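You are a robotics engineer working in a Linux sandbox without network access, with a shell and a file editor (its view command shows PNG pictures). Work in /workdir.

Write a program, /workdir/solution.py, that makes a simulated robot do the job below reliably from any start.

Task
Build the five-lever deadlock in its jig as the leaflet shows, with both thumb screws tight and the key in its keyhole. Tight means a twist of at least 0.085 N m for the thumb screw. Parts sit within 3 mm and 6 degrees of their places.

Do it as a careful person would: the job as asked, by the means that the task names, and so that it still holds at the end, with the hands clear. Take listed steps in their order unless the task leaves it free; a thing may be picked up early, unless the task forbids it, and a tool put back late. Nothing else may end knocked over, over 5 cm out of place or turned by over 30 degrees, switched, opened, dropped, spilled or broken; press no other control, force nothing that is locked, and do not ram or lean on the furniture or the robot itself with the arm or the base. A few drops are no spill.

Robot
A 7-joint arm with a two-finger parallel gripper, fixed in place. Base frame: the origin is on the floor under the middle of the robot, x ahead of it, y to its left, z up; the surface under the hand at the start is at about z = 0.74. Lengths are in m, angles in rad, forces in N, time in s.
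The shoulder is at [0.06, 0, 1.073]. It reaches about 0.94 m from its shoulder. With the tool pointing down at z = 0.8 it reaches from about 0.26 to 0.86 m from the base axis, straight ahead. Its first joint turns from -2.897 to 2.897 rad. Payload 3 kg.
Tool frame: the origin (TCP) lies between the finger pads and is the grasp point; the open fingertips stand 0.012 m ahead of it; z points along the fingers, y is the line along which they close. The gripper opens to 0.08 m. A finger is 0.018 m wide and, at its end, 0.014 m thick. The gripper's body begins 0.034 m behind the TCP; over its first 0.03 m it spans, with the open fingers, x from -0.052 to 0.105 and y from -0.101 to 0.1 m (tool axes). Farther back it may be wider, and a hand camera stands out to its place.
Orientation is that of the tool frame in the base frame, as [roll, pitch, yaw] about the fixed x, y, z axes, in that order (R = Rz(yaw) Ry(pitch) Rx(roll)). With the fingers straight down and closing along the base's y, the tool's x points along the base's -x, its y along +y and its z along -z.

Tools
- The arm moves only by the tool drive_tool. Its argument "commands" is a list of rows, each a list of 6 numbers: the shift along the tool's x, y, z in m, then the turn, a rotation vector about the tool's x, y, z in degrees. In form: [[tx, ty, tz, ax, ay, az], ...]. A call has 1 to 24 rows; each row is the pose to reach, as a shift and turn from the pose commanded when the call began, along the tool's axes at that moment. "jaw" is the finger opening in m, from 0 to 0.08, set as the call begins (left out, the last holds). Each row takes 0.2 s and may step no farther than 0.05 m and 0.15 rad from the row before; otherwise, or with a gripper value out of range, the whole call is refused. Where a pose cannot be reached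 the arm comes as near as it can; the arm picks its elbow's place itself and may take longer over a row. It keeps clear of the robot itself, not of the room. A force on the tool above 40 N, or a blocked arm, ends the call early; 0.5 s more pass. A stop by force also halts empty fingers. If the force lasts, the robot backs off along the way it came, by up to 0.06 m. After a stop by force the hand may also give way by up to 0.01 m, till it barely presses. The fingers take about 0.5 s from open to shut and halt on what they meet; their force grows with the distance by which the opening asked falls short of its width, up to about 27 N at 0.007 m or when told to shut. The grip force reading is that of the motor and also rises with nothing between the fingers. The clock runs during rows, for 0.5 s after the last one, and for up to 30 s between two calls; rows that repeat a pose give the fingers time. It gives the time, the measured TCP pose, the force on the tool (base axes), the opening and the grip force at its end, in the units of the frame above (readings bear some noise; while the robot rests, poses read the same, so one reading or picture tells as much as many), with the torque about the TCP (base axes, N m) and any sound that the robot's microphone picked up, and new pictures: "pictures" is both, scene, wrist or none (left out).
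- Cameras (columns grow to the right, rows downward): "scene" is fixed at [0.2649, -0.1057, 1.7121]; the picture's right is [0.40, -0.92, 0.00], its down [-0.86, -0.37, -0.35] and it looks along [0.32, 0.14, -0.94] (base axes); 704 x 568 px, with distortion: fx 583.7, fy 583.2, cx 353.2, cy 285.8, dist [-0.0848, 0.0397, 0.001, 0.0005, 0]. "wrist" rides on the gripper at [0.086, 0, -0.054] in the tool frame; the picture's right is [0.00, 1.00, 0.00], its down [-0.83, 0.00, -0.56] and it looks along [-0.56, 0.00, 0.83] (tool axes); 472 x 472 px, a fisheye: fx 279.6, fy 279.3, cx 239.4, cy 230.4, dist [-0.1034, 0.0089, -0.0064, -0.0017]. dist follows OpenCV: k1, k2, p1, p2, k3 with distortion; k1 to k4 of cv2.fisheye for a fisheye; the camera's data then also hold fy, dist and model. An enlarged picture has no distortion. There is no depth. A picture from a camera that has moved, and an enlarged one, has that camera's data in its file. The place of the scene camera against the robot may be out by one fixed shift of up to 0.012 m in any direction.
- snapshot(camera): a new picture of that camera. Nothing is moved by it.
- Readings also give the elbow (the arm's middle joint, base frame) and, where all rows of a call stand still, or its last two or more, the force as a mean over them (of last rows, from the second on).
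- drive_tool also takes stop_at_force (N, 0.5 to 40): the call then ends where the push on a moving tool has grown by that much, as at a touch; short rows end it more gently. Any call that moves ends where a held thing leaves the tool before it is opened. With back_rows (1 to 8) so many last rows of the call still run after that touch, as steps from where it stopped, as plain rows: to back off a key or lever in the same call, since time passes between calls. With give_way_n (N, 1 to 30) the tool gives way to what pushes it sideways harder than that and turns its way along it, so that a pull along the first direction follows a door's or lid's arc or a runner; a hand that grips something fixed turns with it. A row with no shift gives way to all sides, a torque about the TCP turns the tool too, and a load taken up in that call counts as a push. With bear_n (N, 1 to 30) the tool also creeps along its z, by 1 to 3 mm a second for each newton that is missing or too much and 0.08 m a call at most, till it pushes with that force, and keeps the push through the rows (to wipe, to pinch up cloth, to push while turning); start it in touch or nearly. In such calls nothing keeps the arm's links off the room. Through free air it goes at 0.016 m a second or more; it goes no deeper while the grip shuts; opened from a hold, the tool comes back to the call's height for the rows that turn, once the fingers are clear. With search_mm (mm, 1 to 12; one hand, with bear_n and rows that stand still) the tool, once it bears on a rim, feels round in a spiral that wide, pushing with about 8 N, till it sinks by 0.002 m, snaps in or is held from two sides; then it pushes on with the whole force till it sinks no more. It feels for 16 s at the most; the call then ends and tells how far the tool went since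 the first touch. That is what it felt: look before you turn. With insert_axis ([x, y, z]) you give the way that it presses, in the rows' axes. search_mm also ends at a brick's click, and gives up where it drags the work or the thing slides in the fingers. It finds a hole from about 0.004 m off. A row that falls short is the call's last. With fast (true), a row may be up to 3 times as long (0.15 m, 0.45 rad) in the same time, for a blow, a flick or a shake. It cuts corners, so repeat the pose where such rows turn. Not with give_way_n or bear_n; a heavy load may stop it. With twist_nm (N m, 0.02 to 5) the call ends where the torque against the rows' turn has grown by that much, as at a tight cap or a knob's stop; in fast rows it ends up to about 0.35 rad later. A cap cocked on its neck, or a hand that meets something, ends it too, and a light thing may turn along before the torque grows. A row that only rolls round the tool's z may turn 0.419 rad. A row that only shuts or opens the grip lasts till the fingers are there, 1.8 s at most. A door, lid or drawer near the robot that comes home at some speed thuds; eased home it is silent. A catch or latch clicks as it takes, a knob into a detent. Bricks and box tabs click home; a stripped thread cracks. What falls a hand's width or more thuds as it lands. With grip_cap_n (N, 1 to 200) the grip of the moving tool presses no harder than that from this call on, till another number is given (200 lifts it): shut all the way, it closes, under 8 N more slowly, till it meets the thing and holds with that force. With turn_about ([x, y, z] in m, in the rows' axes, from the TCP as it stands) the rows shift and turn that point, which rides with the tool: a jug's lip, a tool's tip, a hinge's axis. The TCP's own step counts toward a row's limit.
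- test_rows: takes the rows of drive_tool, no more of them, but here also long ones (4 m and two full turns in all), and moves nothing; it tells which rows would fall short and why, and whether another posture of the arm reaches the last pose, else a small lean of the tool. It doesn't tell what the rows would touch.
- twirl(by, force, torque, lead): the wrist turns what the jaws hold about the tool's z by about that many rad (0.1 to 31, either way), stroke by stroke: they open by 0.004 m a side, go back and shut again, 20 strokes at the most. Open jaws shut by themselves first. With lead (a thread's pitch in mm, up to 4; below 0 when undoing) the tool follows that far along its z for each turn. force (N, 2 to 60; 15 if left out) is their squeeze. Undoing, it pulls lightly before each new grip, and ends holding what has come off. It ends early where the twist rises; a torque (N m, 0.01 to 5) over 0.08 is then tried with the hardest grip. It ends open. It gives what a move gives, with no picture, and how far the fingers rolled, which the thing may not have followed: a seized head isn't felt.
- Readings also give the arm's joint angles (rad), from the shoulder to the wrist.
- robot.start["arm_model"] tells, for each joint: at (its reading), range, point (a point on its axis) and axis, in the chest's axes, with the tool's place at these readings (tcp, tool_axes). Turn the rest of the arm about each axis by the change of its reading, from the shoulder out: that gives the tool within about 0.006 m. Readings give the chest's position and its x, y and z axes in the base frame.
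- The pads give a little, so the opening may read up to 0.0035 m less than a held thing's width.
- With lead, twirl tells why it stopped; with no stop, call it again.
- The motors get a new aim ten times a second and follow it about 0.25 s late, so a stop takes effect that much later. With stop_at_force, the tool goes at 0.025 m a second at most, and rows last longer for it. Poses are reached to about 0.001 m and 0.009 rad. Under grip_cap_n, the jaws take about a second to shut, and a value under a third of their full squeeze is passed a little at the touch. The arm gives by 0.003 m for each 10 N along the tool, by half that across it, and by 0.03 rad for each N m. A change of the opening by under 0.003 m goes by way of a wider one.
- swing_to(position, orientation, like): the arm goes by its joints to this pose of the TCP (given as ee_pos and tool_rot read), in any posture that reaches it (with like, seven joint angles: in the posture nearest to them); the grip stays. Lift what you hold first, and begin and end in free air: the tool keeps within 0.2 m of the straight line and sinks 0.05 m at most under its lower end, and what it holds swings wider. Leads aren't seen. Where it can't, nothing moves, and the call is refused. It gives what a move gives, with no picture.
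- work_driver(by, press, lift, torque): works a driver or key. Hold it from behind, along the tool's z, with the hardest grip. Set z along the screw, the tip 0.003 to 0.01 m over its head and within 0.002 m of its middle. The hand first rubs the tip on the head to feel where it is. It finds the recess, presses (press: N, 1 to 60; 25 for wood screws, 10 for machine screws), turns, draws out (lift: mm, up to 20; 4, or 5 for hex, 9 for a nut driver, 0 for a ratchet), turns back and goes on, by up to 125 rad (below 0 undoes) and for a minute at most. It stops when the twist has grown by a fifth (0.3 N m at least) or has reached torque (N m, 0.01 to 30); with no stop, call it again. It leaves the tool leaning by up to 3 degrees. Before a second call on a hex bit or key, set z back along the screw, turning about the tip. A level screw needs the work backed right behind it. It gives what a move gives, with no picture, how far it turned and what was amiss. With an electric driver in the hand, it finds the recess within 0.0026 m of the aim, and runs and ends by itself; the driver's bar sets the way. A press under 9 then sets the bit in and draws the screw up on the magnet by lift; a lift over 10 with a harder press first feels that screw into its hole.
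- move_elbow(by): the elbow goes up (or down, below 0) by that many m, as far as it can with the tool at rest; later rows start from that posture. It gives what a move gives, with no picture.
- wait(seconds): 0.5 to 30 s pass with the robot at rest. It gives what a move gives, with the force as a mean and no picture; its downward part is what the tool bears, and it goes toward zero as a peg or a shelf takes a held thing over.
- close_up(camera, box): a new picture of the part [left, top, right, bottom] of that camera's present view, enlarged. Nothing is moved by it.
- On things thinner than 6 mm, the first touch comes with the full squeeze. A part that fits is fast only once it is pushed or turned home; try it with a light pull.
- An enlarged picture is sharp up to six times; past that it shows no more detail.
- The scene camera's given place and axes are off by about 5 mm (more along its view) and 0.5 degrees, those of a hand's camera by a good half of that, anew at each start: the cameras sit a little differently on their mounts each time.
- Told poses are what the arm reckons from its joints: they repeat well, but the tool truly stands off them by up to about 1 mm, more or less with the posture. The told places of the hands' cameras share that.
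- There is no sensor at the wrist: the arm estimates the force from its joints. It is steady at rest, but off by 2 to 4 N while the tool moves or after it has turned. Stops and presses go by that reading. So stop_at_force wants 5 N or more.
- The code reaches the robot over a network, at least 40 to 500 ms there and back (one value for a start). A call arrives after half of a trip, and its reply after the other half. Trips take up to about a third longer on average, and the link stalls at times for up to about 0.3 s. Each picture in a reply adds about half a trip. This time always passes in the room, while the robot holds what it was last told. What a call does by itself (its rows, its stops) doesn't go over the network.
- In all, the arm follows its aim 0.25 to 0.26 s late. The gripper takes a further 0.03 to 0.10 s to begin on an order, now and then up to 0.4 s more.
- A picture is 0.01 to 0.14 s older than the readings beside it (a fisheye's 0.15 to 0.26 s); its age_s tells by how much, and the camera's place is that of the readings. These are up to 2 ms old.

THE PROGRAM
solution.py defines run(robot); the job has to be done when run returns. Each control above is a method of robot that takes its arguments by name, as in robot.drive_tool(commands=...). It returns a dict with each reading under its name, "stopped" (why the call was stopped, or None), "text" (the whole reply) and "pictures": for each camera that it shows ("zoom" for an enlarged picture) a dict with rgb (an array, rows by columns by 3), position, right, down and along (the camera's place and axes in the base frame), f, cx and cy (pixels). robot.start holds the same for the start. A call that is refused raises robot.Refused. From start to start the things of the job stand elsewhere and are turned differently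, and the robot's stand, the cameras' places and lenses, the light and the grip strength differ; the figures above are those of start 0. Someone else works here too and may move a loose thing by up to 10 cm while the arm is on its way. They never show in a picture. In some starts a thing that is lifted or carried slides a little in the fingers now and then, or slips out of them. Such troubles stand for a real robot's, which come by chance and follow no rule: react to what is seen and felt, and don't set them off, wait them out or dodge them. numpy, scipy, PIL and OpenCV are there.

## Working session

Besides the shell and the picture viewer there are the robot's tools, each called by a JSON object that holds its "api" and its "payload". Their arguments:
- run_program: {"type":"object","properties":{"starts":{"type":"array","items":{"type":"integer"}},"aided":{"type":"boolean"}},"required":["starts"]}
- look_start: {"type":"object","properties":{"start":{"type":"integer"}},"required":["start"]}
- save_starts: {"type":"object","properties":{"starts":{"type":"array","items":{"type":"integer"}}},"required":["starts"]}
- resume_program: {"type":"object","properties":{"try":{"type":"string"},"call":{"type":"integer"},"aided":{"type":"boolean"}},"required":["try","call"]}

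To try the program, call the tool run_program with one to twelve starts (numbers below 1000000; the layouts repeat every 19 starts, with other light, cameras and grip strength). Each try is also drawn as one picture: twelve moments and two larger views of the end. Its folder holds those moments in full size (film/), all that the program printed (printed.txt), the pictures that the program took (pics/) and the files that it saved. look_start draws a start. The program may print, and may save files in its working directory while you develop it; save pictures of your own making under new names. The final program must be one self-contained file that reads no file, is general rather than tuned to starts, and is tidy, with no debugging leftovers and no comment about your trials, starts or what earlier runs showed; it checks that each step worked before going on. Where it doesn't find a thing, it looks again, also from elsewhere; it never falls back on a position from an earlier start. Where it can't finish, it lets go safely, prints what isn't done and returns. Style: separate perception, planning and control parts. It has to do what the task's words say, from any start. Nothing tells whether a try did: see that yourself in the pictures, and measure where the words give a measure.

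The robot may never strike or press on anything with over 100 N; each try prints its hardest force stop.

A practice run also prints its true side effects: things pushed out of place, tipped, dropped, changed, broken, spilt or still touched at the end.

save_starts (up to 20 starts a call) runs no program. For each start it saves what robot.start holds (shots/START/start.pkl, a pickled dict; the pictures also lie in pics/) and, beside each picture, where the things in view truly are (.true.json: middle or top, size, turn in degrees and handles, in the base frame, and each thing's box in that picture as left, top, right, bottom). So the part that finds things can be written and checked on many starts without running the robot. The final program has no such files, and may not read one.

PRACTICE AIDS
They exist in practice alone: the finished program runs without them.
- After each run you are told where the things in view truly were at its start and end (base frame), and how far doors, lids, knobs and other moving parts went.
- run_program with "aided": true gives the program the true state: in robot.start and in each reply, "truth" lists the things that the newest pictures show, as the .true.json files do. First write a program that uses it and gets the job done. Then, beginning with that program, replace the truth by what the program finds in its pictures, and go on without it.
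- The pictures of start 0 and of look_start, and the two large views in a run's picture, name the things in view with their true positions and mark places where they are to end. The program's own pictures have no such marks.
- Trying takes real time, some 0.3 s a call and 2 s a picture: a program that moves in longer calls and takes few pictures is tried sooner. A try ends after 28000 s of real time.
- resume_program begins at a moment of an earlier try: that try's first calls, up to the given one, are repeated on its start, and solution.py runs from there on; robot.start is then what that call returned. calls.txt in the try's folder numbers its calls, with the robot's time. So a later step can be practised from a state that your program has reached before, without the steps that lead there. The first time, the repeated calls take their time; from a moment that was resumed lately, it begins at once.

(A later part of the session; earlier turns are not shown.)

```bash
cd /workdir && cat src/a_head.py src/b_shapes.py
```

```text
"""Builds the five-lever deadlock in its jig.

The file has five parts: geometry, the shapes of the things, perception,
planning and control, followed by the job that ties them together.
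Lengths are in mm and poses are 4 x 4 matrices; only Arm speaks in metres.
"""
from contextlib import suppress
from dataclasses import dataclass
from functools import cached_property, lru_cache
from itertools import product

import cv2
import numpy as np
from scipy.spatial.transform import Rotation

# =============================================================================
# Geometry
# =============================================================================

EX, EY, EZ = np.eye(3)


def unit(v):
    return v / np.maximum(np.linalg.norm(v, axis=-1, keepdims=True), 1e-12)


def dot(a, b):
    return np.einsum("...i,...i->...", a, b)


def frame(rotation, position=(0, 0, 0)):
    pose = np.eye(4)
    pose[:3, :3], pose[:3, 3] = rotation, position
    return pose


def shift(x=0.0, y=0.0, z=0.0):
    return frame(np.eye(3), (x, y, z))


def turn(axis, degrees):
    return frame(cv2.Rodrigues(np.asarray(axis, float) * np.radians(degrees))[0])


def inverse(pose):
    return frame(pose[:3, :3].T, -pose[:3, :3].T @ pose[:3, 3])


def apply(pose, points):
    return np.asarray(points) @ pose[:3, :3].T + pose[:3, 3]


def nudged(pose, step):
    """The pose shifted by step[:3] and turned about its own origin by step[3:]."""
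    rotation = cv2.Rodrigues(np.array(step[3:], float))[0]
    return frame(rotation @ pose[:3, :3], pose[:3, 3] + step[:3])


def step_between(start, end):
    """The step for which nudged(start, step) is end."""
    rotation = Rotation.from_matrix(end[:3, :3] @ start[:3, :3].T)
    return np.r_[end[:3, 3] - start[:3, 3], rotation.as_rotvec()]


def separation(a, b):
    """How far two poses are apart, in mm and in degrees."""
    step = step_between(a, b)
    return np.linalg.norm(step[:3]), np.degrees(np.linalg.norm(step[3:]))


def angle(a, b):
    return np.degrees(np.arccos(np.clip(dot(unit(a), unit(b)), -1, 1)))


def heading(v):
    return np.degrees(np.arctan2(v[1], v[0]))


def wrap(degrees):
    return (degrees + 180) % 360 - 180


def swing(a, b):
    """The smallest turn that brings direction a onto direction b."""
    axis = np.cross(a, b)
    if np.linalg.norm(axis) < 1e-6:
        axis = np.cross(a, EX if abs(a[0]) < 0.7 else EY)
    return turn(unit(axis), angle(a, b))


def near_box(points, corners, margin):
    return ((points > corners.min(0) - margin) & (points < corners.max(0) + margin)).all(1)


def circle(x, y, diameter, corners=24):
    t = np.arange(corners) * 2 * np.pi / corners
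    return np.c_[x + diameter / 2 * np.cos(t), y + diameter / 2 * np.sin(t)]


def rectangle(x0, x1, y0, y1, radius=0.0):
    """Anticlockwise from the corner (x1, y1); a rounded corner has two facets."""
    corners = [(x1 - radius, y1 - radius), (x0 + radius, y1 - radius),
               (x0 + radius, y0 + radius), (x1 - radius, y0 + radius)]
    if not radius:
        return corners
    return [(x + radius * np.cos(t), y + radius * np.sin(t))
            for k, (x, y) in enumerate(corners) for t in np.radians(90 * k + np.array([0, 45, 90]))]


class Prism:
    """An outline with holes, drawn out from z0 to z1; top is the outline at z1 if it tapers."""

    BORDER = 4.0

    def __init__(self, outline, z0, z1, material, holes=(), top=None, pose=np.eye(4)):
        self.z0, self.z1, self.material, self.pose = z0, z1, material, pose
        self.to_local = inverse(pose)
        self.rings = []
        for k, ring in enumerate([outline, *holes]):
            low = np.array(ring, float)
            high = np.array(top, float) if top is not None and k == 0 else low
            if (cv2.contourArea(low.astype("f4"), oriented=True) > 0) != (k == 0):
                low, high = low[::-1], high[::-1]
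            self.rings.append((low, high))

    @cached_property
    def _field(self):
        """Signed distance to the outline on a grid, with the grid's corner and pitch."""
        rings = [(low + high) / 2 for low, high in self.rings]
        corner = rings[0].min(0) - self.BORDER
        extent = rings[0].max(0) + self.BORDER - corner
        pitch = max(0.08, extent.max() / 900)
        mask = np.zeros((np.ceil(extent / pitch).astype(int) + 1)[::-1], np.uint8)
        cv2.fillPoly(mask, [np.round((r - corner) / pitch).astype(np.int32) for r in rings], 1)
        outside, inside = (cv2.distanceTransform(m, cv2.DIST_L2, 5) for m in (1 - mask, mask))
        return (outside - np.maximum(inside - 1, 0)) * pitch, corner, pitch

    def _outline_distance(self, xy):
        grid, corner, pitch = self._field
        cell = (xy - corner) / pitch + 0.5
        column = np.clip(cell[..., 0], 0, grid.shape[1] - 1)
        row = np.clip(cell[..., 1], 0, grid.shape[0] - 1)
        beyond = np.hypot(cell[..., 0] - column, cell[..., 1] - row) * pitch
        return grid[row.astype(int), column.astype(int)] + beyond

    def distance(self, points):
        local = apply(self.to_local, points)
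        across = self._outline_distance(local[..., :2])
        along = np.maximum(self.z0 - local[..., 2], local[..., 2] - self.z1)
        return np.where((across > 0) & (along > 0), np.hypot(across, along), np.maximum(across, along))

    def hides(self, points, eye, margin=0.0):
        """Which of the points this prism hides from the eye."""
        grid, corner, pitch = self._field
        start = apply(self.to_local, points)
        ray = apply(self.to_local, eye) - start + 1e-9
        low = np.r_[corner + self.BORDER, self.z0] - margin
        high = np.r_[corner + np.array(grid.shape[::-1]) * pitch - self.BORDER, self.z1] + margin
        a, b = (low - start) / ray, (high - start) / ray
        enter = np.maximum(np.minimum(a, b).max(1), 0)
        leave = np.minimum(np.maximum(a, b).min(1), 1)
        hidden = leave > enter
        if hidden.any():
            t = np.linspace(enter[hidden], leave[hidden], 16, axis=1)[..., None]
            path = start[hidden, None, :2] + t * ray[hidden, None, :2]
            hidden[hidden] = self._outline_distance(path).min(1) < margin
        return hidden

    def edges(self):
        """Rows of start, end and the normals of the two faces that meet there."""
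        rows = []
        for low, high in self.rings:
            low, high = np.c_[low, np.full(len(low), self.z0)], np.c_[high, np.full(len(low), self.z1)]
            side = unit(np.cross(np.roll(low, -1, 0) - low, high - low))
            up = np.tile(EZ, (len(low), 1))
            rows.append(np.stack([high, np.roll(high, -1, 0), up, side], 1))
            if self.z1 - self.z0 > 0.5:
                rows.append(np.stack([low, np.roll(low, -1, 0), -up, side], 1))
                rows.append(np.stack([low, high, np.roll(side, 1, 0), side], 1))
        rows = np.concatenate(rows) @ self.pose[:3, :3].T
        rows[:, :2] += self.pose[:3, 3]
        return rows

    @cached_property
    def corners(self):
        return np.unique(self.edges()[:, 0].round(2), axis=0)

    def skin(self, spacing):
        """Points spread over the faces, and the normals there."""
        outline = self.rings[0][1]
        counts = np.ceil(np.ptp(outline, axis=0) / spacing).astype(int)
        axes = [np.linspace(a, b, 2 * n + 1)[1::2] for a, b, n in zip(outline.min(0), outline.max(0), counts)]
        flat = np.stack(np.meshgrid(*axes), -1).reshape(-1, 2)
        flat = flat[self._outline_distance(flat) < -0.3]
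        rows = [(*xy, z, 0, 0, sign) for z, sign in ((self.z0, -1), (self.z1, 1)) for xy in flat]
        levels = np.linspace(0, 1, 2 * int(np.ceil((self.z1 - self.z0 - 0.5) / spacing)) + 1)[1::2]
        for (low, high), level in product(self.rings, levels):
            ring = low + level * (high - low)
            run = np.roll(ring, -1, 0) - ring
            ends = np.cumsum(np.linalg.norm(run, axis=1))
            for s in np.arange(spacing / 2, ends[-1], spacing):
                k = np.searchsorted(ends, s)
                way = unit(run[k])
                xy = ring[k] + run[k] - way * (ends[k] - s)
                rows.append((*xy, self.z0 + level * (self.z1 - self.z0), way[1], -way[0], 0))
        rows = np.array(rows, float).reshape(-1, 6)
        return apply(self.pose, rows[:, :3]), rows[:, 3:] @ self.pose[:3, :3].T


def block(x0, x1, y0, y1, z0, z1, material="plain"):
    return Prism(rectangle(x0, x1, y0, y1), z0, z1, material)


def rod(x, y, diameter, z0, z1, material, top=None, bore=None):
    return Prism(circle(x, y, diameter), z0, z1, material,
                 holes=[circle(x, y, bore)] if bore else (), top=circle(x, y, top) if top else None)


class Table:
    """Equally long arrays, one row for each sample; indexing picks rows."""

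    def __init__(self, **columns):
        self.__dict__.update(columns)

    def __getitem__(self, rows):
        return Table(**{name: column[rows] for name, column in self.__dict__.items()})

    def __len__(self):
        return len(self.point)

    def thinned(self, most):
        return self if len(self) <= most else self[np.linspace(0, len(self) - 1, most).astype(int)]


class Shape:
    """A rigid thing made of prisms."""

    def __init__(self, *prisms, spacing=1.0):
        self.prisms, self.spacing = prisms, spacing

    def distance(self, points, enough):
        near = [(prism, points[near_box(points, prism.corners, enough)]) for prism in self.prisms if len(points)]
        return min([enough, *[prism.distance(some).min() for prism, some in near if len(some)]])

    def hides(self, points, eye, margin=0.0):
        hidden = np.zeros(len(points), bool)
        for prism in self.prisms:
            if prism.z1 - prism.z0 > 0.5:
                hidden |= prism.hides(points, eye, margin)
        return hidden

    @cached_property
    def corners(self):
        return np.concatenate([prism.corners for prism in self.prisms])

    @cached_property
    def middle(self):
        return (self.corners.min(0) + self.corners.max(0)) / 2

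    @cached_property
    def radius(self):
        return np.linalg.norm(self.corners - self.middle, axis=1).max()

    @cached_property
    def hull(self):
        """Points that stand for the whole surface in tests for room."""
        return np.concatenate([self.corners, self.edges.point[::3], self.skin.point[::2]])

    def _buried(self, points, owner):
        return np.any([(prism.distance(points) < 0) & (owner != k) for k, prism in enumerate(self.prisms)], axis=0)

    @cached_property
    def edges(self):
        """Samples along the edges. normals: of the two faces; ways: where these faces lead."""
        rows = [prism.edges() for prism in self.prisms]
        owner = np.concatenate([np.full(len(r), k) for k, r in enumerate(rows)])
        rows = np.concatenate(rows)
        length = np.linalg.norm(rows[:, 1] - rows[:, 0], axis=1)
        count = np.maximum(np.round(length / self.spacing), 1).astype(int)
        source = np.repeat(np.arange(len(rows)), count)
        share = np.concatenate([(np.arange(n) + 0.5) / n for n in count])
        start, end, first, second = rows[source].transpose(1, 0, 2)
        owner = owner[source]
        point, tangent = start + share[:, None] * (end - start), unit(end - start)
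        sharp = dot(first, second) < 0.64
        printed = np.array([p.z1 - p.z0 <= 0.5 for p in self.prisms])[owner]
        covered = [self._buried(point + 0.35 * unit(way), owner) & ~printed
                   for way in (first - second, second - first, first + second)]
        filled = np.sum(covered, axis=0)
        hollow = sharp & (filled == 2) & covered[2]
        first = np.where((hollow & covered[0])[:, None], -first, first)
        second = np.where((hollow & covered[1])[:, None], -second, second)
        normals = np.stack([first, second], 1)
        ways = np.cross(tangent[:, None], normals)
        ways *= (np.sign(dot(ways, normals[:, ::-1])) * np.where(hollow, 1, -1)[:, None])[..., None]
        normals[printed, 1] = normals[printed, 0]
        material = np.array([p.material for p in self.prisms])[owner]
        samples = Table(point=point, tangent=tangent, normals=normals, ways=ways, sharp=sharp, material=material)
        return samples[np.where(sharp, (filled == 0) | hollow, ~covered[2])]

    @cached_property
    def skin(self):
        """Samples on the faces that lie open."""
        parts = [prism.skin(2.5 * self.spacing) for prism in self.prisms]
        owner = np.concatenate([np.full(len(p), k) for k, (p, _) in enumerate(parts)])
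        point, normal = (np.concatenate(column) for column in zip(*parts))
        material = np.array([p.material for p in self.prisms])[owner]
        covered = self._buried(point + 0.02 * normal, owner) | self._buried(point + 0.3 * normal, owner)
        return Table(point=point, normal=normal, material=material)[~covered]

    def edges_seen_from(self, eye, most):
        """The edge samples that show from there; way points into the face that shows best."""
        edges = self.edges
        facing = dot(edges.normals, unit(eye - edges.point)[:, None])
        shown = np.where(edges.sharp, facing.max(1) > 0.05, facing[:, 0] * facing[:, 1] < 0)
        rows = np.flatnonzero(shown & (edges.material != "plain"))
        rows = rows[np.linspace(0, len(rows) - 1, min(len(rows), most * 3 // 2)).astype(int)]
        edges, facing = edges[rows], facing[rows]
        outward = unit(edges.normals.sum(1))
        best = edges.ways[np.arange(len(rows)), facing.argmax(1)]
        edges.way = np.where(edges.sharp[:, None], best, -outward)
        edges.lifted = edges.point + 0.3 * outward
        edges.rim = facing.min(1) < 0
        return edges[~self.hides(edges.lifted, eye)]

    def skin_seen_from(self, eye, most):
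        facing = dot(self.skin.normal, unit(eye - self.skin.point)) > 0.25
        skin = self.skin[facing & (self.skin.material != "plain")].thinned(most * 3 // 2)
        return skin[~self.hides(skin.point + 0.3 * skin.normal, eye)]


@dataclass(eq=False, frozen=True)
class Thing:
    """A shape at a pose."""

    shape: Shape
    pose: np.ndarray

    @property
    def middle(self):
        return apply(self.pose, self.shape.middle)

    @property
    def bottom(self):
        return self.box[0][2]

    @property
    def tilt(self):
        return angle(self.pose[:3, 2], EZ)

    @cached_property
    def box(self):
        corners = apply(self.pose, self.shape.corners)
        return corners.min(0), corners.max(0)

    def distance(self, points, enough):
        """How near the points come to this thing, counted up to enough."""
        local = apply(inverse(self.pose), points)
        return self.shape.distance(local[near_box(local, self.shape.corners, enough)], enough)

    def clearance(self, other, enough):
        """The same for the surface of another thing."""
        if np.max([self.box[0] - other.box[1], other.box[0] - self.box[1]]) > enough:
            return enough
        return self.distance(apply(other.pose, other.shape.hull), enough)

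    def hides(self, points, eye, margin):
        back = inverse(self.pose)
        return self.shape.hides(apply(back, points), apply(back, eye), margin)


# =============================================================================
# Shapes
# =============================================================================

ALONG_X = frame([[0, 0, 1], [1, 0, 0], [0, 1, 0]])    # outline in (y, z), drawn out along x
ALONG_Y = frame([[1, 0, 0], [0, 0, -1], [0, 1, 0]])   # outline in (x, z), drawn out along -y

# Places in the case, whose origin is the middle of its underside.
WALL_TOP, FLOOR_TOP, PIN_TOP = 21.0, 2.5, 26.0
PIVOT, DOWEL, KEYHOLE = (-26.0, 6.0), (41.0, 22.5), (0.0, -17.5)
SCREW_HOLES = (-41.0, 22.0), (41.0, -21.0)
TAIL_THICKNESS, LEVER_THICKNESS = 3.0, 2.4


def walls(half_length):
    """The outline of the walls of case or keep, with the bolt's gap toward +x."""
    inner = half_length - 2.5
    return np.array([(half_length, 16.7), *rectangle(-half_length, half_length, -30, 30, 2.6),
                     (half_length, -4.7), (inner, -4.7), *rectangle(-inner, inner, -27.5, 27.5)[::-1],
                     (inner, 16.7)])


def pin(x, y, diameter, foot, top, point):
    return rod(x, y, diameter, foot, top - 3.1, "steel"), rod(x, y, diameter, top - 3.1, top, "steel", top=point)


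def lever(colour, belly, depth, neck):
    """belly: half lengths of the cut in the lever's side; neck: where the gate's two pockets join."""
    cut = [(26 - belly[0], -12), (26 - belly[1], 0.65 * depth - 12), (26, depth - 12),
           (26 + belly[1], 0.65 * depth - 12), (26 + belly[0], -12)]
    spring = [(29.2, 12), (49.05, 14.95), (48.9, 16.2), (22, 12.45), (22, 12)]
    outline = [(50, 12), *spring, *LEVER_NOSE, *cut, (50, -12)]
    gate = [(25, -2.75), (30.5, -2.75), (30.5, neck - 1.95), (35.25, neck - 1.95), (35.25, -2.75), (40.75, -2.75),
            (40.75, 5.15), (35.25, 5.15), (35.25, neck + 1.95), (30.5, neck + 1.95), (30.5, 5.15), (25, 5.15)]
    return Shape(Prism(outline, 0, LEVER_THICKNESS, "brass", [circle(0, 0, 6.35), gate]),
                 Prism(rectangle(5.5, 20, -10, 10, 2.2), LEVER_THICKNESS, LEVER_THICKNESS + 0.1, colour),
                 spacing=0.7)


LEVER_NOSE = [(6, 12), *circle(0, 0, 16, 12)[4:9], (6, -12)]
LEVERS = {"red": lever("red", (7.85, 5.3), 2.7, 1.02), "white": lever("white", (4.0, 1.6), 0.8, -0.4),
          "blue": lever("blue", (10.85, 6.2), 4.45, 2.4), "black": lever("black", (6.2, 4.6), 1.8, 0.31),
          "green": lever("green", (9.3, 5.8), 3.5, 1.68)}
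SPACER = Shape(Prism([(50, 12), *LEVER_NOSE, (50, -12)], 0, LEVER_THICKNESS, "steel",
                     [circle(0, 0, 6.4), circle(38, 0, 5.4)]), spacing=0.7)
CASE = Shape(Prism(rectangle(-50, 50, -30, 30, 2.6), 0, FLOOR_TOP, "black", [circle(*KEYHOLE, 7.2)]),
             Prism(walls(50), FLOOR_TOP, WALL_TOP, "black"),
             *[rod(x, y, 10, FLOOR_TOP, 20.8, "black", bore=5.4) for x, y in SCREW_HOLES],
             *pin(*PIVOT, 5.6, FLOOR_TOP, PIN_TOP, 3), *pin(*DOWEL, 5.6, FLOOR_TOP, PIN_TOP, 3))
KEEP = Shape(Prism(rectangle(-11, 11, -30, 30, 2.6), 0, FLOOR_TOP, "black"),
             Prism(walls(11) * (-1, 1), FLOOR_TOP, WALL_TOP, "black"))
BOLT = Shape(Prism([(15, 10), *rectangle(-50, 50, -10, 10, 1.5)[3:9], (-21.5, -10), (-20, -6), (-12, -6),
                    (-10.4, -10), (15, -10)], 0, TAIL_THICKNESS, "brass", [rectangle(-45.25, -34, -3.25, 3.25)]),
             block(15, 50, -10, 10, 0, 15.5, "brass"), *pin(-4, 0, 4, TAIL_THICKNESS, 17.6, 2))
COVER = Shape(Prism(rectangle(-50, 50, -30, 30, 2.5), 0, 2, "steel",
                    [*[circle(x, y, 5.8) for x, y in SCREW_HOLES], circle(*PIVOT, 6.4), circle(*DOWEL, 6.4),
                     [*np.roll(circle(*KEYHOLE, 7), 4, 0)[:21], (-1.9, -26.9), (1.9, -26.9)]]))
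SCREW = Shape(rod(0, 0, 3.3, 0, 0.9, "brass", top=5), rod(0, 0, 5, 0.9, 11, "brass"),
              rod(0, 0, 14, 11, 21, "brass"), spacing=0.5)
KEY = Shape(rod(0, 0, 6, 0, 48, "chrome"), rod(0, 0, 8.8, 25, 27.6, "chrome"),
            block(-1.4, 1.4, -8.5, 0, 2.3, 18.3, "chrome"),
            Prism(circle(0, 60, 26, 32), -2, 2, "chrome", [circle(0, 60, 13)], pose=ALONG_X), spacing=0.7)

# The work station. Its origin is where the case sits in the jig; x points to the keep, y to the leaflet.
BENCH_HEIGHT = 740.0
BENCH_TOP, TRAY_TOP, RAIL_TOP, REST_TOP = -10.0, -2.0, 5.0, 8.0
KEY_HOLDER = (239.0, 130.0)
SCREW_HOLDERS = (143.7, 127.0), (185.7, 127.0)
JIG = Shape(block(-68.7, 96.7, -51.8, 51.8, BENCH_TOP, 0, "slate"), block(-17.07, 45.07, 38.4, 47.5, 0.3, 0.4, "white"),
            *[rod(x, y, 7.1, 0, 0.3, "steel") for x in (-62.1, 90.1) for y in (-45, 45)],
            block(-54, 82, 31, 34, 0, RAIL_TOP), block(-54, 82, -34, -31, 0, RAIL_TOP),
            block(-54, -51, -31, 31, 0, RAIL_TOP), block(79, 82, -31, 31, 0, RAIL_TOP),
            block(51, 55, -31, -7, 0, RAIL_TOP), block(51, 55, 19, 31, 0, RAIL_TOP))
TRAYS = Shape(block(-247.5, -84.5, -86, 150, BENCH_TOP, TRAY_TOP, "wood"),
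              block(113, 276, -86, 150, BENCH_TOP, TRAY_TOP, "wood"),
              block(-221.5, -146, 88.5, 117.5, TRAY_TOP, REST_TOP, "black"),
              *[block(x - 20, x + 20, y - 5.35, y + 5.35, TRAY_TOP, REST_TOP, "black")
                for x in (155.6, 231.6) for y in (-42, 20, 82)],
              *[rod(x, y, 13, TRAY_TOP, 9.6, "black", bore=6) for x, y in SCREW_HOLDERS],
              Prism(rectangle(230, 248, 115, 139), TRAY_TOP, 18, "black", [rectangle(235, 243, 120, 134)]),
              spacing=3)
STATION = Shape(*JIG.prisms[:2], *TRAYS.prisms[:2], spacing=3)
BENCH = Shape(block(-800, 800, -350, 500, -90, BENCH_TOP))
TENT = np.array([(0, 0), (192, 0), (150, 262)])
LEAFLET = Shape(Prism(TENT, -210, 210, "paper", pose=ALONG_X), spacing=8)
NEIGHBOURS = Shape(block(-600, -284, -62, 105, BENCH_TOP, 0), block(-600, -305, -45, 70, 0, 35),
                   block(-420, -355, 45, 67, 0, 66),
                   block(308, 600, -225, -65, BENCH_TOP, 18), block(390, 600, -225, -65, 0, 43),
                   Prism(TENT + (190, BENCH_TOP), -750, -310, "plain", pose=ALONG_X),
                   Prism(TENT + (28, BENCH_TOP), 340.5, 750, "plain", pose=ALONG_X))

# The hand, in the tool frame.
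FINGERTIP, PAD_HALF_WIDTH = 12.0, 8.8
PALM = Shape(Prism([(-20, -36), (20, -36), (32, -95), (32, -130), (-32, -130), (-32, -95)], -101, 101, "plain",
                   pose=ALONG_Y))
HAND = Shape(*PALM.prisms, block(-52, -20, -17, 17, -80, -34), block(66, 105, -15, 15, -80, -37),
             block(20, 80, -6, 6, -102, -62), rod(0, 0, 92, -300, -100, "plain"), spacing=3)
WRIST = Shape(rod(0, 0, 120, -60, 60, "plain"), spacing=6)
OPEN_PADS = Shape(*[block(-8.77, 8.77, *sorted((side * inner, side * outer)), top, end, material) for side in (1, -1)
                    for inner, outer, top, end, material in ((41, 42, -5.9, 9.45, "plain"),
                                                             (42, 49.8, -5.9, 9.45, "black"),
                                                             (48.5, 54.5, -7, -5.9, "plain"))], spacing=0.3)


@lru_cache(maxsize=None)
def fingers(gap):
    pad = np.array([(0, FINGERTIP), (14.5, FINGERTIP), (14.5, -6), (0, -6)])
    shank = np.array([(8, 1), (14.5, 1), (27, -20), (27, -36), (14, -36)])
    return Shape(*[Prism((profile + (gap / 2, 0)) * (side, 1), -half, half, "plain", pose=ALONG_X)
                   for profile, half in ((pad, PAD_HALF_WIDTH), (shank, 10)) for side in (1, -1)], spacing=0.8)


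@dataclass(eq=False)
class Pinch:
    """A way to hold a part: the pads close along axis on point, and their tips reach depth below it.

    tilts turn the hand about that axis, skews put one finger lower than the other.
    Only a final pinch leaves room to put the part in the lock.
    """

    point: tuple
    axis: np.ndarray
    width: float
    depth: float
    tilts: tuple = (0,)
    skews: tuple = (0,)
    final: bool = True


@dataclass(eq=False)
class Part:
    """A part of the lock. attitudes are the ways it usually lies about, tumbles those after a fall.

    seat is its pose in the built lock. It meets its guides by entry above that, and may be let go by fall above it.
    """

    name: str
    shape: Shape
    seat: np.ndarray
    entry: float
    fall: float
    attitudes: list
    tumbles: list
    pinches: list

    @property
    def round(self):
        return self.shape is SCREW


def turns(axis, *degrees):
    return [turn(axis, d) for d in degrees]


def tilts(most, step):
    return tuple(range(-most, most + 1, step))


def plate(name, shape, layer):
    height = FLOOR_TOP + TAIL_THICKNESS + layer * LEVER_THICKNESS
    return Part(
        name, shape, shift(*PIVOT, height), PIN_TOP - height, PIN_TOP - 1.4 - height,
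        turns(EX, 0, 35, -35), turns(EX, 75, -75, 180) + turns(EY, 30, -30),
        [*[Pinch((x, 0, 1.2), EY, 24, depth, tilts(24, 4)) for depth in (2.7, 1.5) for x in (13, 10)],
         *[Pinch((21, 0, 1.2), EX, 58, depth, ANY_TILT, final=False) for depth in (5, 1.5)],
         *[Pinch((x, 0, 1.2), EY, 24, 1.5, tilts(40, 5), tilts(30, 5), False) for x in (13, 42)],
         Pinch((21, 0, 1.2), EX, 58, 1.5, tilts(40, 5), tilts(15, 3), False)])


ANY_TILT = tilts(180, 5)
UPRIGHT = turns(EX, 0)
LOCK_CASE = Part(
    "lock case", CASE, shift(), RAIL_TOP, 2, UPRIGHT, turns(EX, 25, -25),
    [Pinch((x, 0, 15), EY, 60, 7, tilts(30, 10)) for x in (0, 18, -18)])
BOLT_KEEP = Part(
    "bolt keep", KEEP, shift(67), RAIL_TOP, 2, UPRIGHT, turns(EY, 90, -90, 180),
    [Pinch((0, 0, 15), EY, 60, 7, tilts(30, 10)), Pinch((0, 0, 10.5), EY, 60, 5, ANY_TILT, final=False),
     Pinch((0, -17, 15), EX, 22, 7, tilts(30, 10), final=False)])
DEAD_BOLT = Part(
    "dead bolt", BOLT, shift(16, PIVOT[1], FLOOR_TOP), PIN_TOP - FLOOR_TOP, 12.5,
    turns(EX, 0, 35, -35), turns(EX, 90, -90, 180),
    [Pinch((38.5, 0, 13), EY, 20, 3, tilts(10, 5)),
     *[Pinch((x, 0, 8), EY, 20, 2, tilts(40, 10), tilts(20, 10), False) for x in (24, 40)],
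     *[Pinch((-4, 0, 11), axis[:3, 0], 4, 4, tilts(40, 10), final=False) for axis in turns(EZ, *range(0, 180, 30))]])
STACK = [plate(f"{colour} lever", shape, layer) for layer, (colour, shape) in enumerate(LEVERS.items())]
SPACER_PLATE = plate("spacer plate", SPACER, len(STACK))
COVER_PLATE = Part(
    "cover plate", COVER, shift(z=WALL_TOP), PIN_TOP - WALL_TOP, 3.4, UPRIGHT, turns(EX, 25, -25),
    [*[Pinch((x, 0, 1), EY, 60, depth, tilts(15, 5)) for x in (0, 12, -12) for depth in (2.3, 1.3)],
     *[Pinch((x, 0, 1), EY, 60, depth, tilts(45, 5), tilts(15, 3), False)
       for x in (0, 25, -25, 43, -43) for depth in (2.3, 1.3)]])
THUMB_SCREWS = [Part(
    f"thumb screw {k + 1}", SCREW, shift(*hole, WALL_TOP - 9), 11, 8, turns(EX, 0, 90, 180), [],
    [Pinch((0, 0, 17), EY, 14, 5), *[Pinch((0, 0, 18.5), EY, 14, depth, ANY_TILT) for depth in (6.3, 4)]])
    for k, hole in enumerate(SCREW_HOLES)]
LEVER_KEY = Part(
    "key", KEY, shift(*KEYHOLE), WALL_TOP + 2, 3, UPRIGHT, turns(EY, 90, -90),
    [Pinch((0, 0, 64), EX, 4, 8), Pinch((0, 0, 60), EY, 26, 2, ANY_TILT)])

LEAFLET_ORDER = [LOCK_CASE, BOLT_KEEP, DEAD_BOLT, *STACK, SPACER_PLATE, COVER_PLATE, *THUMB_SCREWS, LEVER_KEY]
EASIEST_TO_SEE_FIRST = [LOCK_CASE, COVER_PLATE, *STACK[::2], *STACK[1::2], DEAD_BOLT, SPACER_PLATE, BOLT_KEEP,
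                        *THUMB_SCREWS, LEVER_KEY]
```

```bash
cd /workdir && cat src/c_see.py
```

```text
# =============================================================================
# Perception
# =============================================================================


def ramp(value, zero, one):
    return np.clip((value - zero) / (one - zero), 0, 1)


def sample(image, pixels):
    """The image read between its pixels; pixels has two axes before the last."""
    pixels = pixels.astype("f4")
    return cv2.remap(image, pixels[..., 0], pixels[..., 1], cv2.INTER_LINEAR, borderMode=cv2.BORDER_REPLICATE)


def camera_pose(picture):
    axes = np.column_stack([picture["right"], picture["down"], picture["along"]])
    return frame(Rotation.from_matrix(axes).as_matrix(), 1000 * np.asarray(picture["position"]))


# Colours as multiples of the bench's: ranges of log(red / green), log(blue / green) and brightness.
COLOURS = {
    "bench": [((-0.04, 0.04), (-0.05, 0.05), (0.2, 9))],
    "wood": [((0.25, 0.45), (-0.36, -0.08), (0.2, 1.6))],
    "slate": [((-0.08, 0.045), (0.1, 0.27), (0.3, 1.4))],
    "brass": [((0.05, 0.7), (-9, -0.39), (0.15, 9)), ((0.05, 0.29), (-9, -0.04), (1.45, 9))],
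    "steel": [((0.05, 0.18), (0.03, 0.19), (0.62, 9))],
    "paper": [((0.06, 0.2), (0.0, 0.19), (0.62, 9))],
    "chrome": [((0.04, 0.27), (-0.2, 0.14), (0.3, 9))],
    "white": [((0.06, 0.2), (0.0, 0.17), (0.95, 9))],
    "black": [((0.04, 0.22), (0.02, 0.25), (-1, 0.72)), ((-0.2, 0.22), (-0.12, 0.3), (-1, 0.24))],
    "red": [((0.65, 9), (-0.25, 0.3), (0.3, 9))],
    "green": [((-9, -0.2), (-0.7, -0.1), (0.3, 9))],
    "blue": [((-9, -0.2), (0.3, 9), (0.3, 9))],
}


def likeness(material, colour):
    """How much a colour, given as a multiple of the bench's, looks like the material (0 to 1)."""
    red, green, blue = np.moveaxis(np.log(colour + 0.05), -1, 0)
    measures = (red - green, 0.03), (blue - green, 0.04), (colour.max(-1), 0.1)
    return np.max([np.min([ramp(np.minimum(value - low, high - value), -soft, soft)
                           for (value, soft), (low, high) in zip(measures, ranges)], axis=0)
                   for ranges in COLOURS[material]], axis=0)


def bench_colour(rgb):
    """The commonest green of a wide picture."""
    pixels = cv2.blur(np.asarray(rgb, "f4"), (5, 5))[::4, ::4].reshape(-1, 3) + 1
    tint = np.log(pixels[:, [0, 2]] / pixels[:, 1:2])
    green = tint.sum(1) <= min(-0.12, np.percentile(tint.sum(1), 50))
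    if green.sum() < 50:
        return np.median(pixels, axis=0)
    counts, *bounds = np.histogram2d(*tint[green].T, 60, [(-0.7, 0.5)] * 2)
    peak = np.unravel_index(cv2.GaussianBlur(counts, (3, 3), 0).argmax(), counts.shape)
    mode = [bound[k] + 0.01 for bound, k in zip(bounds, peak)]
    return np.median(pixels[np.abs(tint - mode).max(1) < 0.04], axis=0)


class View:
    """An undistorted picture, where its camera and the tool stood, and the parts of the hand that were in the way."""

    def __init__(self, picture, pose, bench_colour=1.0, tool=None, hand=()):
        self.rgb = cv2.GaussianBlur(np.asarray(picture["rgb"], "f4"), (0, 0), 0.8)
        self.focus, self.centre = picture["f"], np.array([picture["cx"], picture["cy"]]) - 0.5
        self.pose, self.bench_colour, self.tool, self.hand = pose, bench_colour, tool, hand

    @property
    def eye(self):
        return self.pose[:3, 3]

    @cached_property
    def colour(self):
        return (self.rgb / self.bench_colour).astype("f4")

    @cached_property
    def gradient(self):
        """Colour slopes along columns and rows, in multiples of what grain alone gives."""
        slopes = [cv2.Sobel(self.rgb, cv2.CV_32F, dx, 1 - dx, scale=1 / 8) for dx in (1, 0)]
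        grain = np.percentile(np.linalg.norm(slopes[0][::3, ::3], axis=2), 35)
        floor = 0.25 + 1.6 * grain + 0.004 * self.rgb.mean(2, keepdims=True)
        return [(slope / floor).astype("f4") for slope in slopes]

    def project(self, points):
        local = apply(inverse(self.pose), points)
        return local[..., :2] / np.maximum(local[..., 2:], 1) * self.focus + self.centre

    def scale(self, points):
        """Pixels per mm at these points."""
        return self.focus / np.maximum(dot(points - self.eye, self.pose[:3, 2]), 1)

    def border(self, pixels):
        """How far inside the picture these pixels are."""
        return np.minimum(pixels, np.array(self.rgb.shape[1::-1]) - 1 - pixels).min(-1)

    def without(self, things):
        """The picture's colours with the hand and these things painted over in the bench's colour."""
        colour = self.colour.copy()
        for thing in (*things, *self.hand):
            for prism in thing.shape.prisms:
                corners = np.clip(self.project(apply(thing.pose, prism.corners)), -2e4, 2e4)
                cv2.fillConvexPoly(colour, cv2.convexHull(corners.astype(np.int32)), (1, 1, 1))
        return colour

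    def shows(self, points, others=()):
        """Which points are in the picture and hidden neither by the hand nor by the other things."""
        shown = self.border(self.project(points)) > 2
        for thing, margin in [*zip(self.hand, [1.0] * len(self.hand)), *zip(others, [0.0] * len(others))]:
            if shown.any():
                ahead = points[shown] + (0 if margin else 3) * unit(self.eye - points[shown])
                shown[shown] = ~thing.hides(ahead, self.eye, margin)
        return shown

    def agreement(self, materials, pixels):
        """The likeness of each row of pixels to the material of that row."""
        colours = sample(self.colour, pixels)
        result = np.zeros(pixels.shape[:2])
        for material in set(materials):
            result[materials == material] = likeness(material, colours[materials == material])
        return result


class EdgeScan:
    """The picture edges found on short lines across the edges of a thing, up to reach mm to each side."""

    BINS = 81
    CAMERA_PLAY = 0.3

    def __init__(self, thing, views, others, reach, most):
        self.offsets = np.linspace(-reach, reach, self.BINS)
        self.views = views
        scans = [self._scan(thing, view, others, most) for view in views]
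        self.sight = np.concatenate([np.full(len(scan[0]), k) for k, scan in enumerate(scans)])
        self.point, self.across, self.blur, self.nearest, self.weight = map(np.concatenate, zip(*scans))

    def __len__(self):
        return len(self.point)

    def _scan(self, thing, view, others, most):
        edges = thing.shape.edges_seen_from(apply(inverse(thing.pose), view.eye), most)
        edges = edges[view.shows(apply(thing.pose, edges.lifted), others)].thinned(most)
        point = apply(thing.pose, edges.point)
        if not len(point):
            return point, point, np.zeros(0), np.zeros((0, self.BINS)), np.zeros((0, self.BINS))
        tangent, way = edges.tangent @ thing.pose[:3, :3].T, edges.way @ thing.pose[:3, :3].T
        across = unit(np.cross(tangent, point - view.eye))
        across *= np.where(dot(across, way) > 0, -1, 1)[:, None]
        line = view.project(point[:, None] + self.offsets[:, None] * across[:, None])
        along = unit(view.project(point + 0.05 * tangent) - view.project(point))[:, None]
        normal = along[..., ::-1] * (1, -1)
        normal *= np.sign(dot(normal, line[:, -1:] - line[:, :1]))[..., None]
        dx, dy = (sum(sample(slope, line + k * along) for k in (-1.5, 0, 1.5)) / 3 for slope in view.gradient)
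        steep, askew = (np.linalg.norm(dx * d[..., :1] + dy * d[..., 1:], axis=2) for d in (normal, along))
        strength = np.maximum(steep - 1.5 * askew, 0) ** 2
        weight = 0.8 * strength / (1 + strength) + 0.2 * strength / (25 + strength)
        weight *= 0.35 + 0.65 * view.agreement(edges.material, line - 2.2 * normal)
        return point, across, np.maximum(0.25, 0.9 / view.scale(point)), *self._nearest_peaks(steep, weight)

    def _nearest_peaks(self, steep, weight):
        before, after = np.roll(steep, 1, 1), np.roll(steep, -1, 1)
        peak = (steep > before) & (steep >= after) & (weight > 0.2)
        peak[:, [0, -1]] = False
        fraction = np.clip(0.5 * (before - after) / np.minimum(before - 2 * steep + after, -1e-6), -1, 1)
        place = self.offsets + fraction * (self.offsets[1] - self.offsets[0])
        bins = np.arange(self.BINS)
        left = np.maximum.accumulate(np.where(peak, bins, -1000), 1)
        right = np.minimum.accumulate(np.where(peak, bins, 1000)[:, ::-1], 1)[:, ::-1]
        chosen = np.clip(np.where(bins - left <= right - bins, left, right), 0, self.BINS - 1)
        return np.take_along_axis(place, chosen, 1), np.take_along_axis(weight * peak, chosen, 1)

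    def slopes(self, anchor):
        """How far each sample moves across its edge for shifts and turns along the anchor's axes."""
        across = self.across @ anchor[:3, :3]
        return np.c_[across, np.cross(apply(inverse(anchor), self.point), across)]

    def camera_slopes(self):
        """The same for shifts and turns of each view's camera."""
        return [-self.slopes(view.pose) * (self.sight == k)[:, None] for k, view in enumerate(self.views)]

    def misses(self, moves):
        """For samples moved that far: the way to the nearest picture edge, and that edge's weight."""
        bins = (moves - self.offsets[0]) / (self.offsets[1] - self.offsets[0]) + 0.5
        cells = np.clip(bins, 0, self.BINS - 1).astype(int) + self.BINS * np.arange(len(self))
        return self.nearest.ravel()[cells] - moves, self.weight.ravel()[cells]

    def support(self, moves):
        miss, weight = self.misses(moves)
        return weight * np.exp(-0.5 * (miss / np.maximum(self.blur, self.offsets[-1] / 10)) ** 2)

    def solve(self, slopes, state, starts, loose):
        """The change of the unknowns that fits best, and the share of the samples that bears it out.

        The unknowns are counted in standard deviations and now stand at state. The cameras of the
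        first loose views may stand a little off their told places.
        """
        reach, unknowns = self.offsets[-1], len(state)
        slopes = np.hstack([slopes, *[self.CAMERA_PLAY * s[:, :2] for s in self.camera_slopes()[:loose]]])
        state = np.r_[state, np.zeros(2 * loose)]
        spread = np.minimum(1, 0.3 * reach / np.maximum(np.sqrt((slopes ** 2).mean(0)), 1e-9))
        change = np.random.default_rng(0).normal(size=(starts, len(state))) * spread
        change[0] = 0
        for share in np.geomspace(0.3, 0.06, 7):
            moves = change @ slopes.T
            miss, weight = self.misses(moves)
            tolerance = np.maximum(self.blur, share * reach)
            weight = weight / (1 + (miss / tolerance) ** 2) ** 2 * 150 / (len(self) * tolerance ** 2)
            normal = (weight[:, None] * slopes.T) @ slopes + np.eye(len(state))
            change = np.linalg.solve(normal, ((weight * (miss + moves)) @ slopes - state)[..., None])[..., 0]
        support = self.support(change @ slopes.T).mean(1)
        best = np.argmax(support - 0.003 * ((state + change) ** 2).sum(1))
        return change[best, :unknowns], support[best]


def slack(shifts, turns):
    """Standard deviations of a pose, from three in mm and three in degrees."""
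    return np.r_[shifts, np.radians(turns)]


def moved(pose, anchor, step):
    """The pose after a step along and about the anchor's axes."""
    return anchor @ nudged(np.eye(4), step) @ inverse(anchor) @ pose


@dataclass(eq=False, frozen=True)
class Sighting(Thing):
    """A fitted pose, with the shares of the shape's edges and faces that the pictures bear out."""

    edges: float = 0.0
    faces: float = 0.0

    @property
    def quality(self):
        return self.edges * ramp(self.faces, 0.1, 0.7)


def face_agreement(thing, views, others):
    """The share of the visible faces that has the right colour, for the material that does worst."""
    materials, values = [], []
    for view in views:
        skin = thing.shape.skin_seen_from(apply(inverse(thing.pose), view.eye), 150)
        skin = skin[view.shows(apply(thing.pose, skin.point), others)]
        if len(skin):
            materials += list(skin.material)
            values += list(view.agreement(skin.material, view.project(apply(thing.pose, skin.point))[:, None])[:, 0])
    materials, values = np.array(materials), np.array(values)
    return min((values[materials == m].mean() for m in set(materials) if np.mean(materials == m) > 0.1), default=0.0)


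def fit(shape, pose, views, others, deviation, reach, anchor=None):
    """The pose near the given one at which the shape's edges lie on those of the pictures."""
    anchor = shift(*apply(pose, shape.middle)) if anchor is None else anchor
    state, thing = np.zeros(6), Thing(shape, pose)
    loose = len(views) if np.ptp([view.eye for view in views], axis=0).max() > 1 else 0
    for length, starts in ((reach, 48), (max(reach / 2, 1.5), 16), (1.5, 4)):
        scan = EdgeScan(thing, views, others, length, 220)
        if len(scan) < 25:
            return Sighting(shape, pose)
        slopes = scan.slopes(anchor @ shift(*(state * deviation)[:3])) * deviation
        change, support = scan.solve(slopes, state, starts, loose)
        state += change
        thing = Thing(shape, moved(pose, anchor, state * deviation))
    return Sighting(shape, thing.pose, support, face_agreement(thing, views, others))


def best_of(sightings):
    return max(sightings, key=lambda sighting: sighting.quality, default=None)


def find_pads(views):
    """How far the open pads are seen to stand off the tool frame; None if they cannot be made out."""
    tool = views[0].tool
    found = best_of(fit(OPEN_PADS, tool @ shift(x, y), views, (), slack((4, 4, 4), (0.1, 0.1, 0.1)), 5, tool)
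                    for x, y in product((0, -6, 6), (0, -3, 3, -6, 6)))
    return (inverse(tool) @ found.pose)[:3, 3] if found.quality > 0.45 else None


def calibrate(jig_pose, views):
    """Fits the jig together with the correction that the hand camera's pose needs in all these views."""
    deviation = np.r_[slack((6, 6, 4), (0.1, 0.1, 2)), slack((2.5, 2.5, 5), (0.3, 0.3, 0.3))]
    state, jig, cameras = np.zeros(12), Thing(JIG, jig_pose), [view.pose for view in views]
    for reach, starts in ((9, 200), (6, 100), (3, 40), (1.5, 10), (1.5, 1)):
        scan = EdgeScan(jig, views, (), reach, 250)
        slopes = np.c_[scan.slopes(jig.pose), sum(scan.camera_slopes())] * deviation
        change, support = scan.solve(slopes, state, starts, 0)
        state += change
        jig = Thing(JIG, moved(jig_pose, jig_pose, (state * deviation)[:6]))
        correction = nudged(np.eye(4), (state * deviation)[6:])
        for view, camera in zip(views, cameras):
            view.pose = camera @ correction
    return Sighting(JIG, jig.pose, support, face_agreement(jig, views, ())), correction


class Chart:
    """What some views show of a level rectangle, as if seen from straight above."""

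    def __init__(self, views, plane, half_size, ignored=()):
        self.views, self.plane, self.half_size = views, plane, np.array(half_size, float)
        self.pictures = [view.without(ignored) for view in views]

    def colours(self, height, pitch):
        x, y = np.meshgrid(*[np.arange(-half, half, pitch) for half in self.half_size])
        points = apply(self.plane, np.stack([x, y, np.full_like(x, height)], -1))
        colours, best = np.ones(points.shape, "f4"), np.zeros(x.shape)
        for view, picture in zip(self.views, self.pictures):
            pixels = view.project(points)
            border = view.border(pixels)
            better = border > best
            colours[better], best[better] = sample(picture, pixels)[better], border[better]
        return colours

    def views_of(self, point, radius):
        """The view that shows this place best, and the next one if it shows enough of it."""
        margins = {view: view.border(view.project(point)) / view.scale(point) for view in self.views}
        best, *others = sorted(margins, key=margins.get, reverse=True)
        return [best] + [view for view in others if margins[view] > 0.7 * radius][:2]

    def guesses(self, shape, attitude, yaws, count):
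        """The poses in this attitude at which the shape's colours are met best."""
        pitch = np.clip(shape.radius / 24, 1.3, 6)
        skin = shape.skin_seen_from(1e4 * attitude[2, :3], 4000)
        points = apply(attitude, skin.point - shape.middle)
        lift = -apply(attitude, shape.corners - shape.middle)[:, 2].min()
        colours = self.colours(lift + points[:, 2].mean(), pitch)
        names, counts = np.unique(skin.material, return_counts=True)
        maps = {names[k]: likeness(names[k], colours).astype("f4")
                for k in np.argsort(-counts) if counts[k] > 0.1 * len(skin)}
        scores = np.array([self._match(maps, skin.material, apply(turn(EZ, yaw), points) / pitch) for yaw in yaws])
        poses = []
        while len(poses) < count and scores.max() > 0.2:
            k, row, column = np.unravel_index(scores.argmax(), scores.shape)
            place = np.array([column, row]) * pitch - self.half_size
            poses.append(self.plane @ shift(*place, lift) @ turn(EZ, yaws[k]) @ attitude @ shift(*-shape.middle))
            scores[abs(wrap(yaws - yaws[k])) < 50, max(row - 9, 0):row + 10, max(column - 9, 0):column + 10] = 0
        return poses

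    @staticmethod
    def _match(maps, materials, cells):
        """For each place: how well every material is met, while the main one ends at the outline."""
        half = int(np.abs(cells[:, :2]).max()) + 7
        columns, rows = np.round(cells[:, :2] + half).astype(int).T
        kernels = {name: np.zeros((2 * half + 1,) * 2, "f4") for name in maps}
        for name, kernel in kernels.items():
            np.add.at(kernel, (rows[materials == name], columns[materials == name]), 1 / np.sum(materials == name))
        gap = cv2.distanceTransform((sum(kernels.values()) == 0).astype(np.uint8), cv2.DIST_L2, 3)
        ring = (gap > 2.5) & (gap < 5.5)
        kernels[next(iter(maps))] -= 0.7 * ring / ring.sum()
        return np.min([cv2.filter2D(maps[name], -1, kernels[name], borderType=cv2.BORDER_CONSTANT)
                       for name in maps], axis=0)


def find_station(view):
    """The pose of the work station, by the jig between its two trays; None if it is not in the picture."""
    chart = Chart([view], shift(300, 0, BENCH_HEIGHT), (800, 1100))
    guesses = chart.guesses(STATION, np.eye(4), np.arange(0, 360, 5), 2)
    found = best_of(fit(STATION, pose, [view], (), slack((12, 12, 0.1), (0.01, 0.01, 3)), 25) for pose in guesses)
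    return found.pose if found and found.quality > 0.25 else None


def find_leaflet(views, station):
    """The leaflet stands somewhere behind the jig; it is found by the lower margin of its sheet."""
    chart = Chart(views, station @ shift(0, 230, BENCH_TOP), (480, 130))
    margin = Shape(block(-210, 210, 0, 20, 0, 1, "paper"), block(-210, 210, -15, 0, 0, 1, "bench"), spacing=2)
    guesses = chart.guesses(margin, np.eye(4), np.arange(-20, 21, 2), 2)
    found = max((fit(LEAFLET, pose, views, (), slack((15, 6, 0.1), (0.01, 0.01, 2)), 20) for pose in guesses),
                key=lambda sighting: sighting.edges, default=None)
    return found if found and found.edges > 0.3 else None


def along_ray(shape, pose, views, others):
    """The pose, slid along the first view's line of sight to where the other views agree with it best."""
    ray = unit(views[0].eye - apply(pose, shape.middle))
    slides = np.arange(-36, 37, 6)
    scores = np.array([face_agreement(Thing(shape, shift(*slide * ray) @ pose), views[1:], others) for slide in slides])
    best = np.flatnonzero(scores >= scores.max() - 0.05)
    return shift(*slides[best[len(best) // 2]] * ray) @ pose


def search(part, chart, others, hints=(), tumbled=False):
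    """The best sighting of the part, from the hinted poses and those that the chart suggests."""
    shape, loose = part.shape, slack((5, 5, 8), (7, 7, 8))

    def views_of(pose):
        return chart.views_of(apply(pose, shape.middle), shape.radius)

    found = [fit(shape, pose, views_of(pose), others, loose, 7) for pose in hints]
    for attitude in part.attitudes + (part.tumbles if tumbled else []):
        yaws = np.arange(0, 360, 360 if part.round and abs(attitude[2, 2]) > 0.99 else 12)
        for pose in chart.guesses(shape, attitude, yaws, 3):
            views = views_of(pose)
            sighting = fit(shape, pose, views[:1], others if len(views) == 1 else (), loose, 7)
            if len(views) == 1:
                found.append(sighting)
            elif sighting.quality > 0.25:
                found.append(fit(shape, along_ray(shape, sighting.pose, views, ()), views, others, loose, 7))
    return best_of(found) or Sighting(shape, np.eye(4))


def find_in_hand(held, view, others):
    """The held thing as the view shows it, in the tool frame. It can only slide and turn in the plane of the pads."""
    pose, anchor = view.tool @ held.pose, view.tool @ shift(z=FINGERTIP - 2)
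    snug = slack((2, 0.7, 1.5), (0.7, 4, 0.7))
    found = fit(held.shape, pose, [view], others, snug, 4, anchor)
    if found.edges < 0.5:
        starts = [anchor @ shift(x) @ turn(EY, pitch) @ inverse(anchor) @ pose
                  for x, pitch in product((0, -6, 6), (0, -10, 10, -24, 24))]
        rough = [fit(held.shape, start, [view], others, 2 * snug, 6, anchor) for start in starts]
        found = max(found, *rough, key=lambda sighting: sighting.edges + 0.05 * (sighting is found))
    return Sighting(held.shape, inverse(view.tool) @ found.pose, found.edges, found.faces)
```

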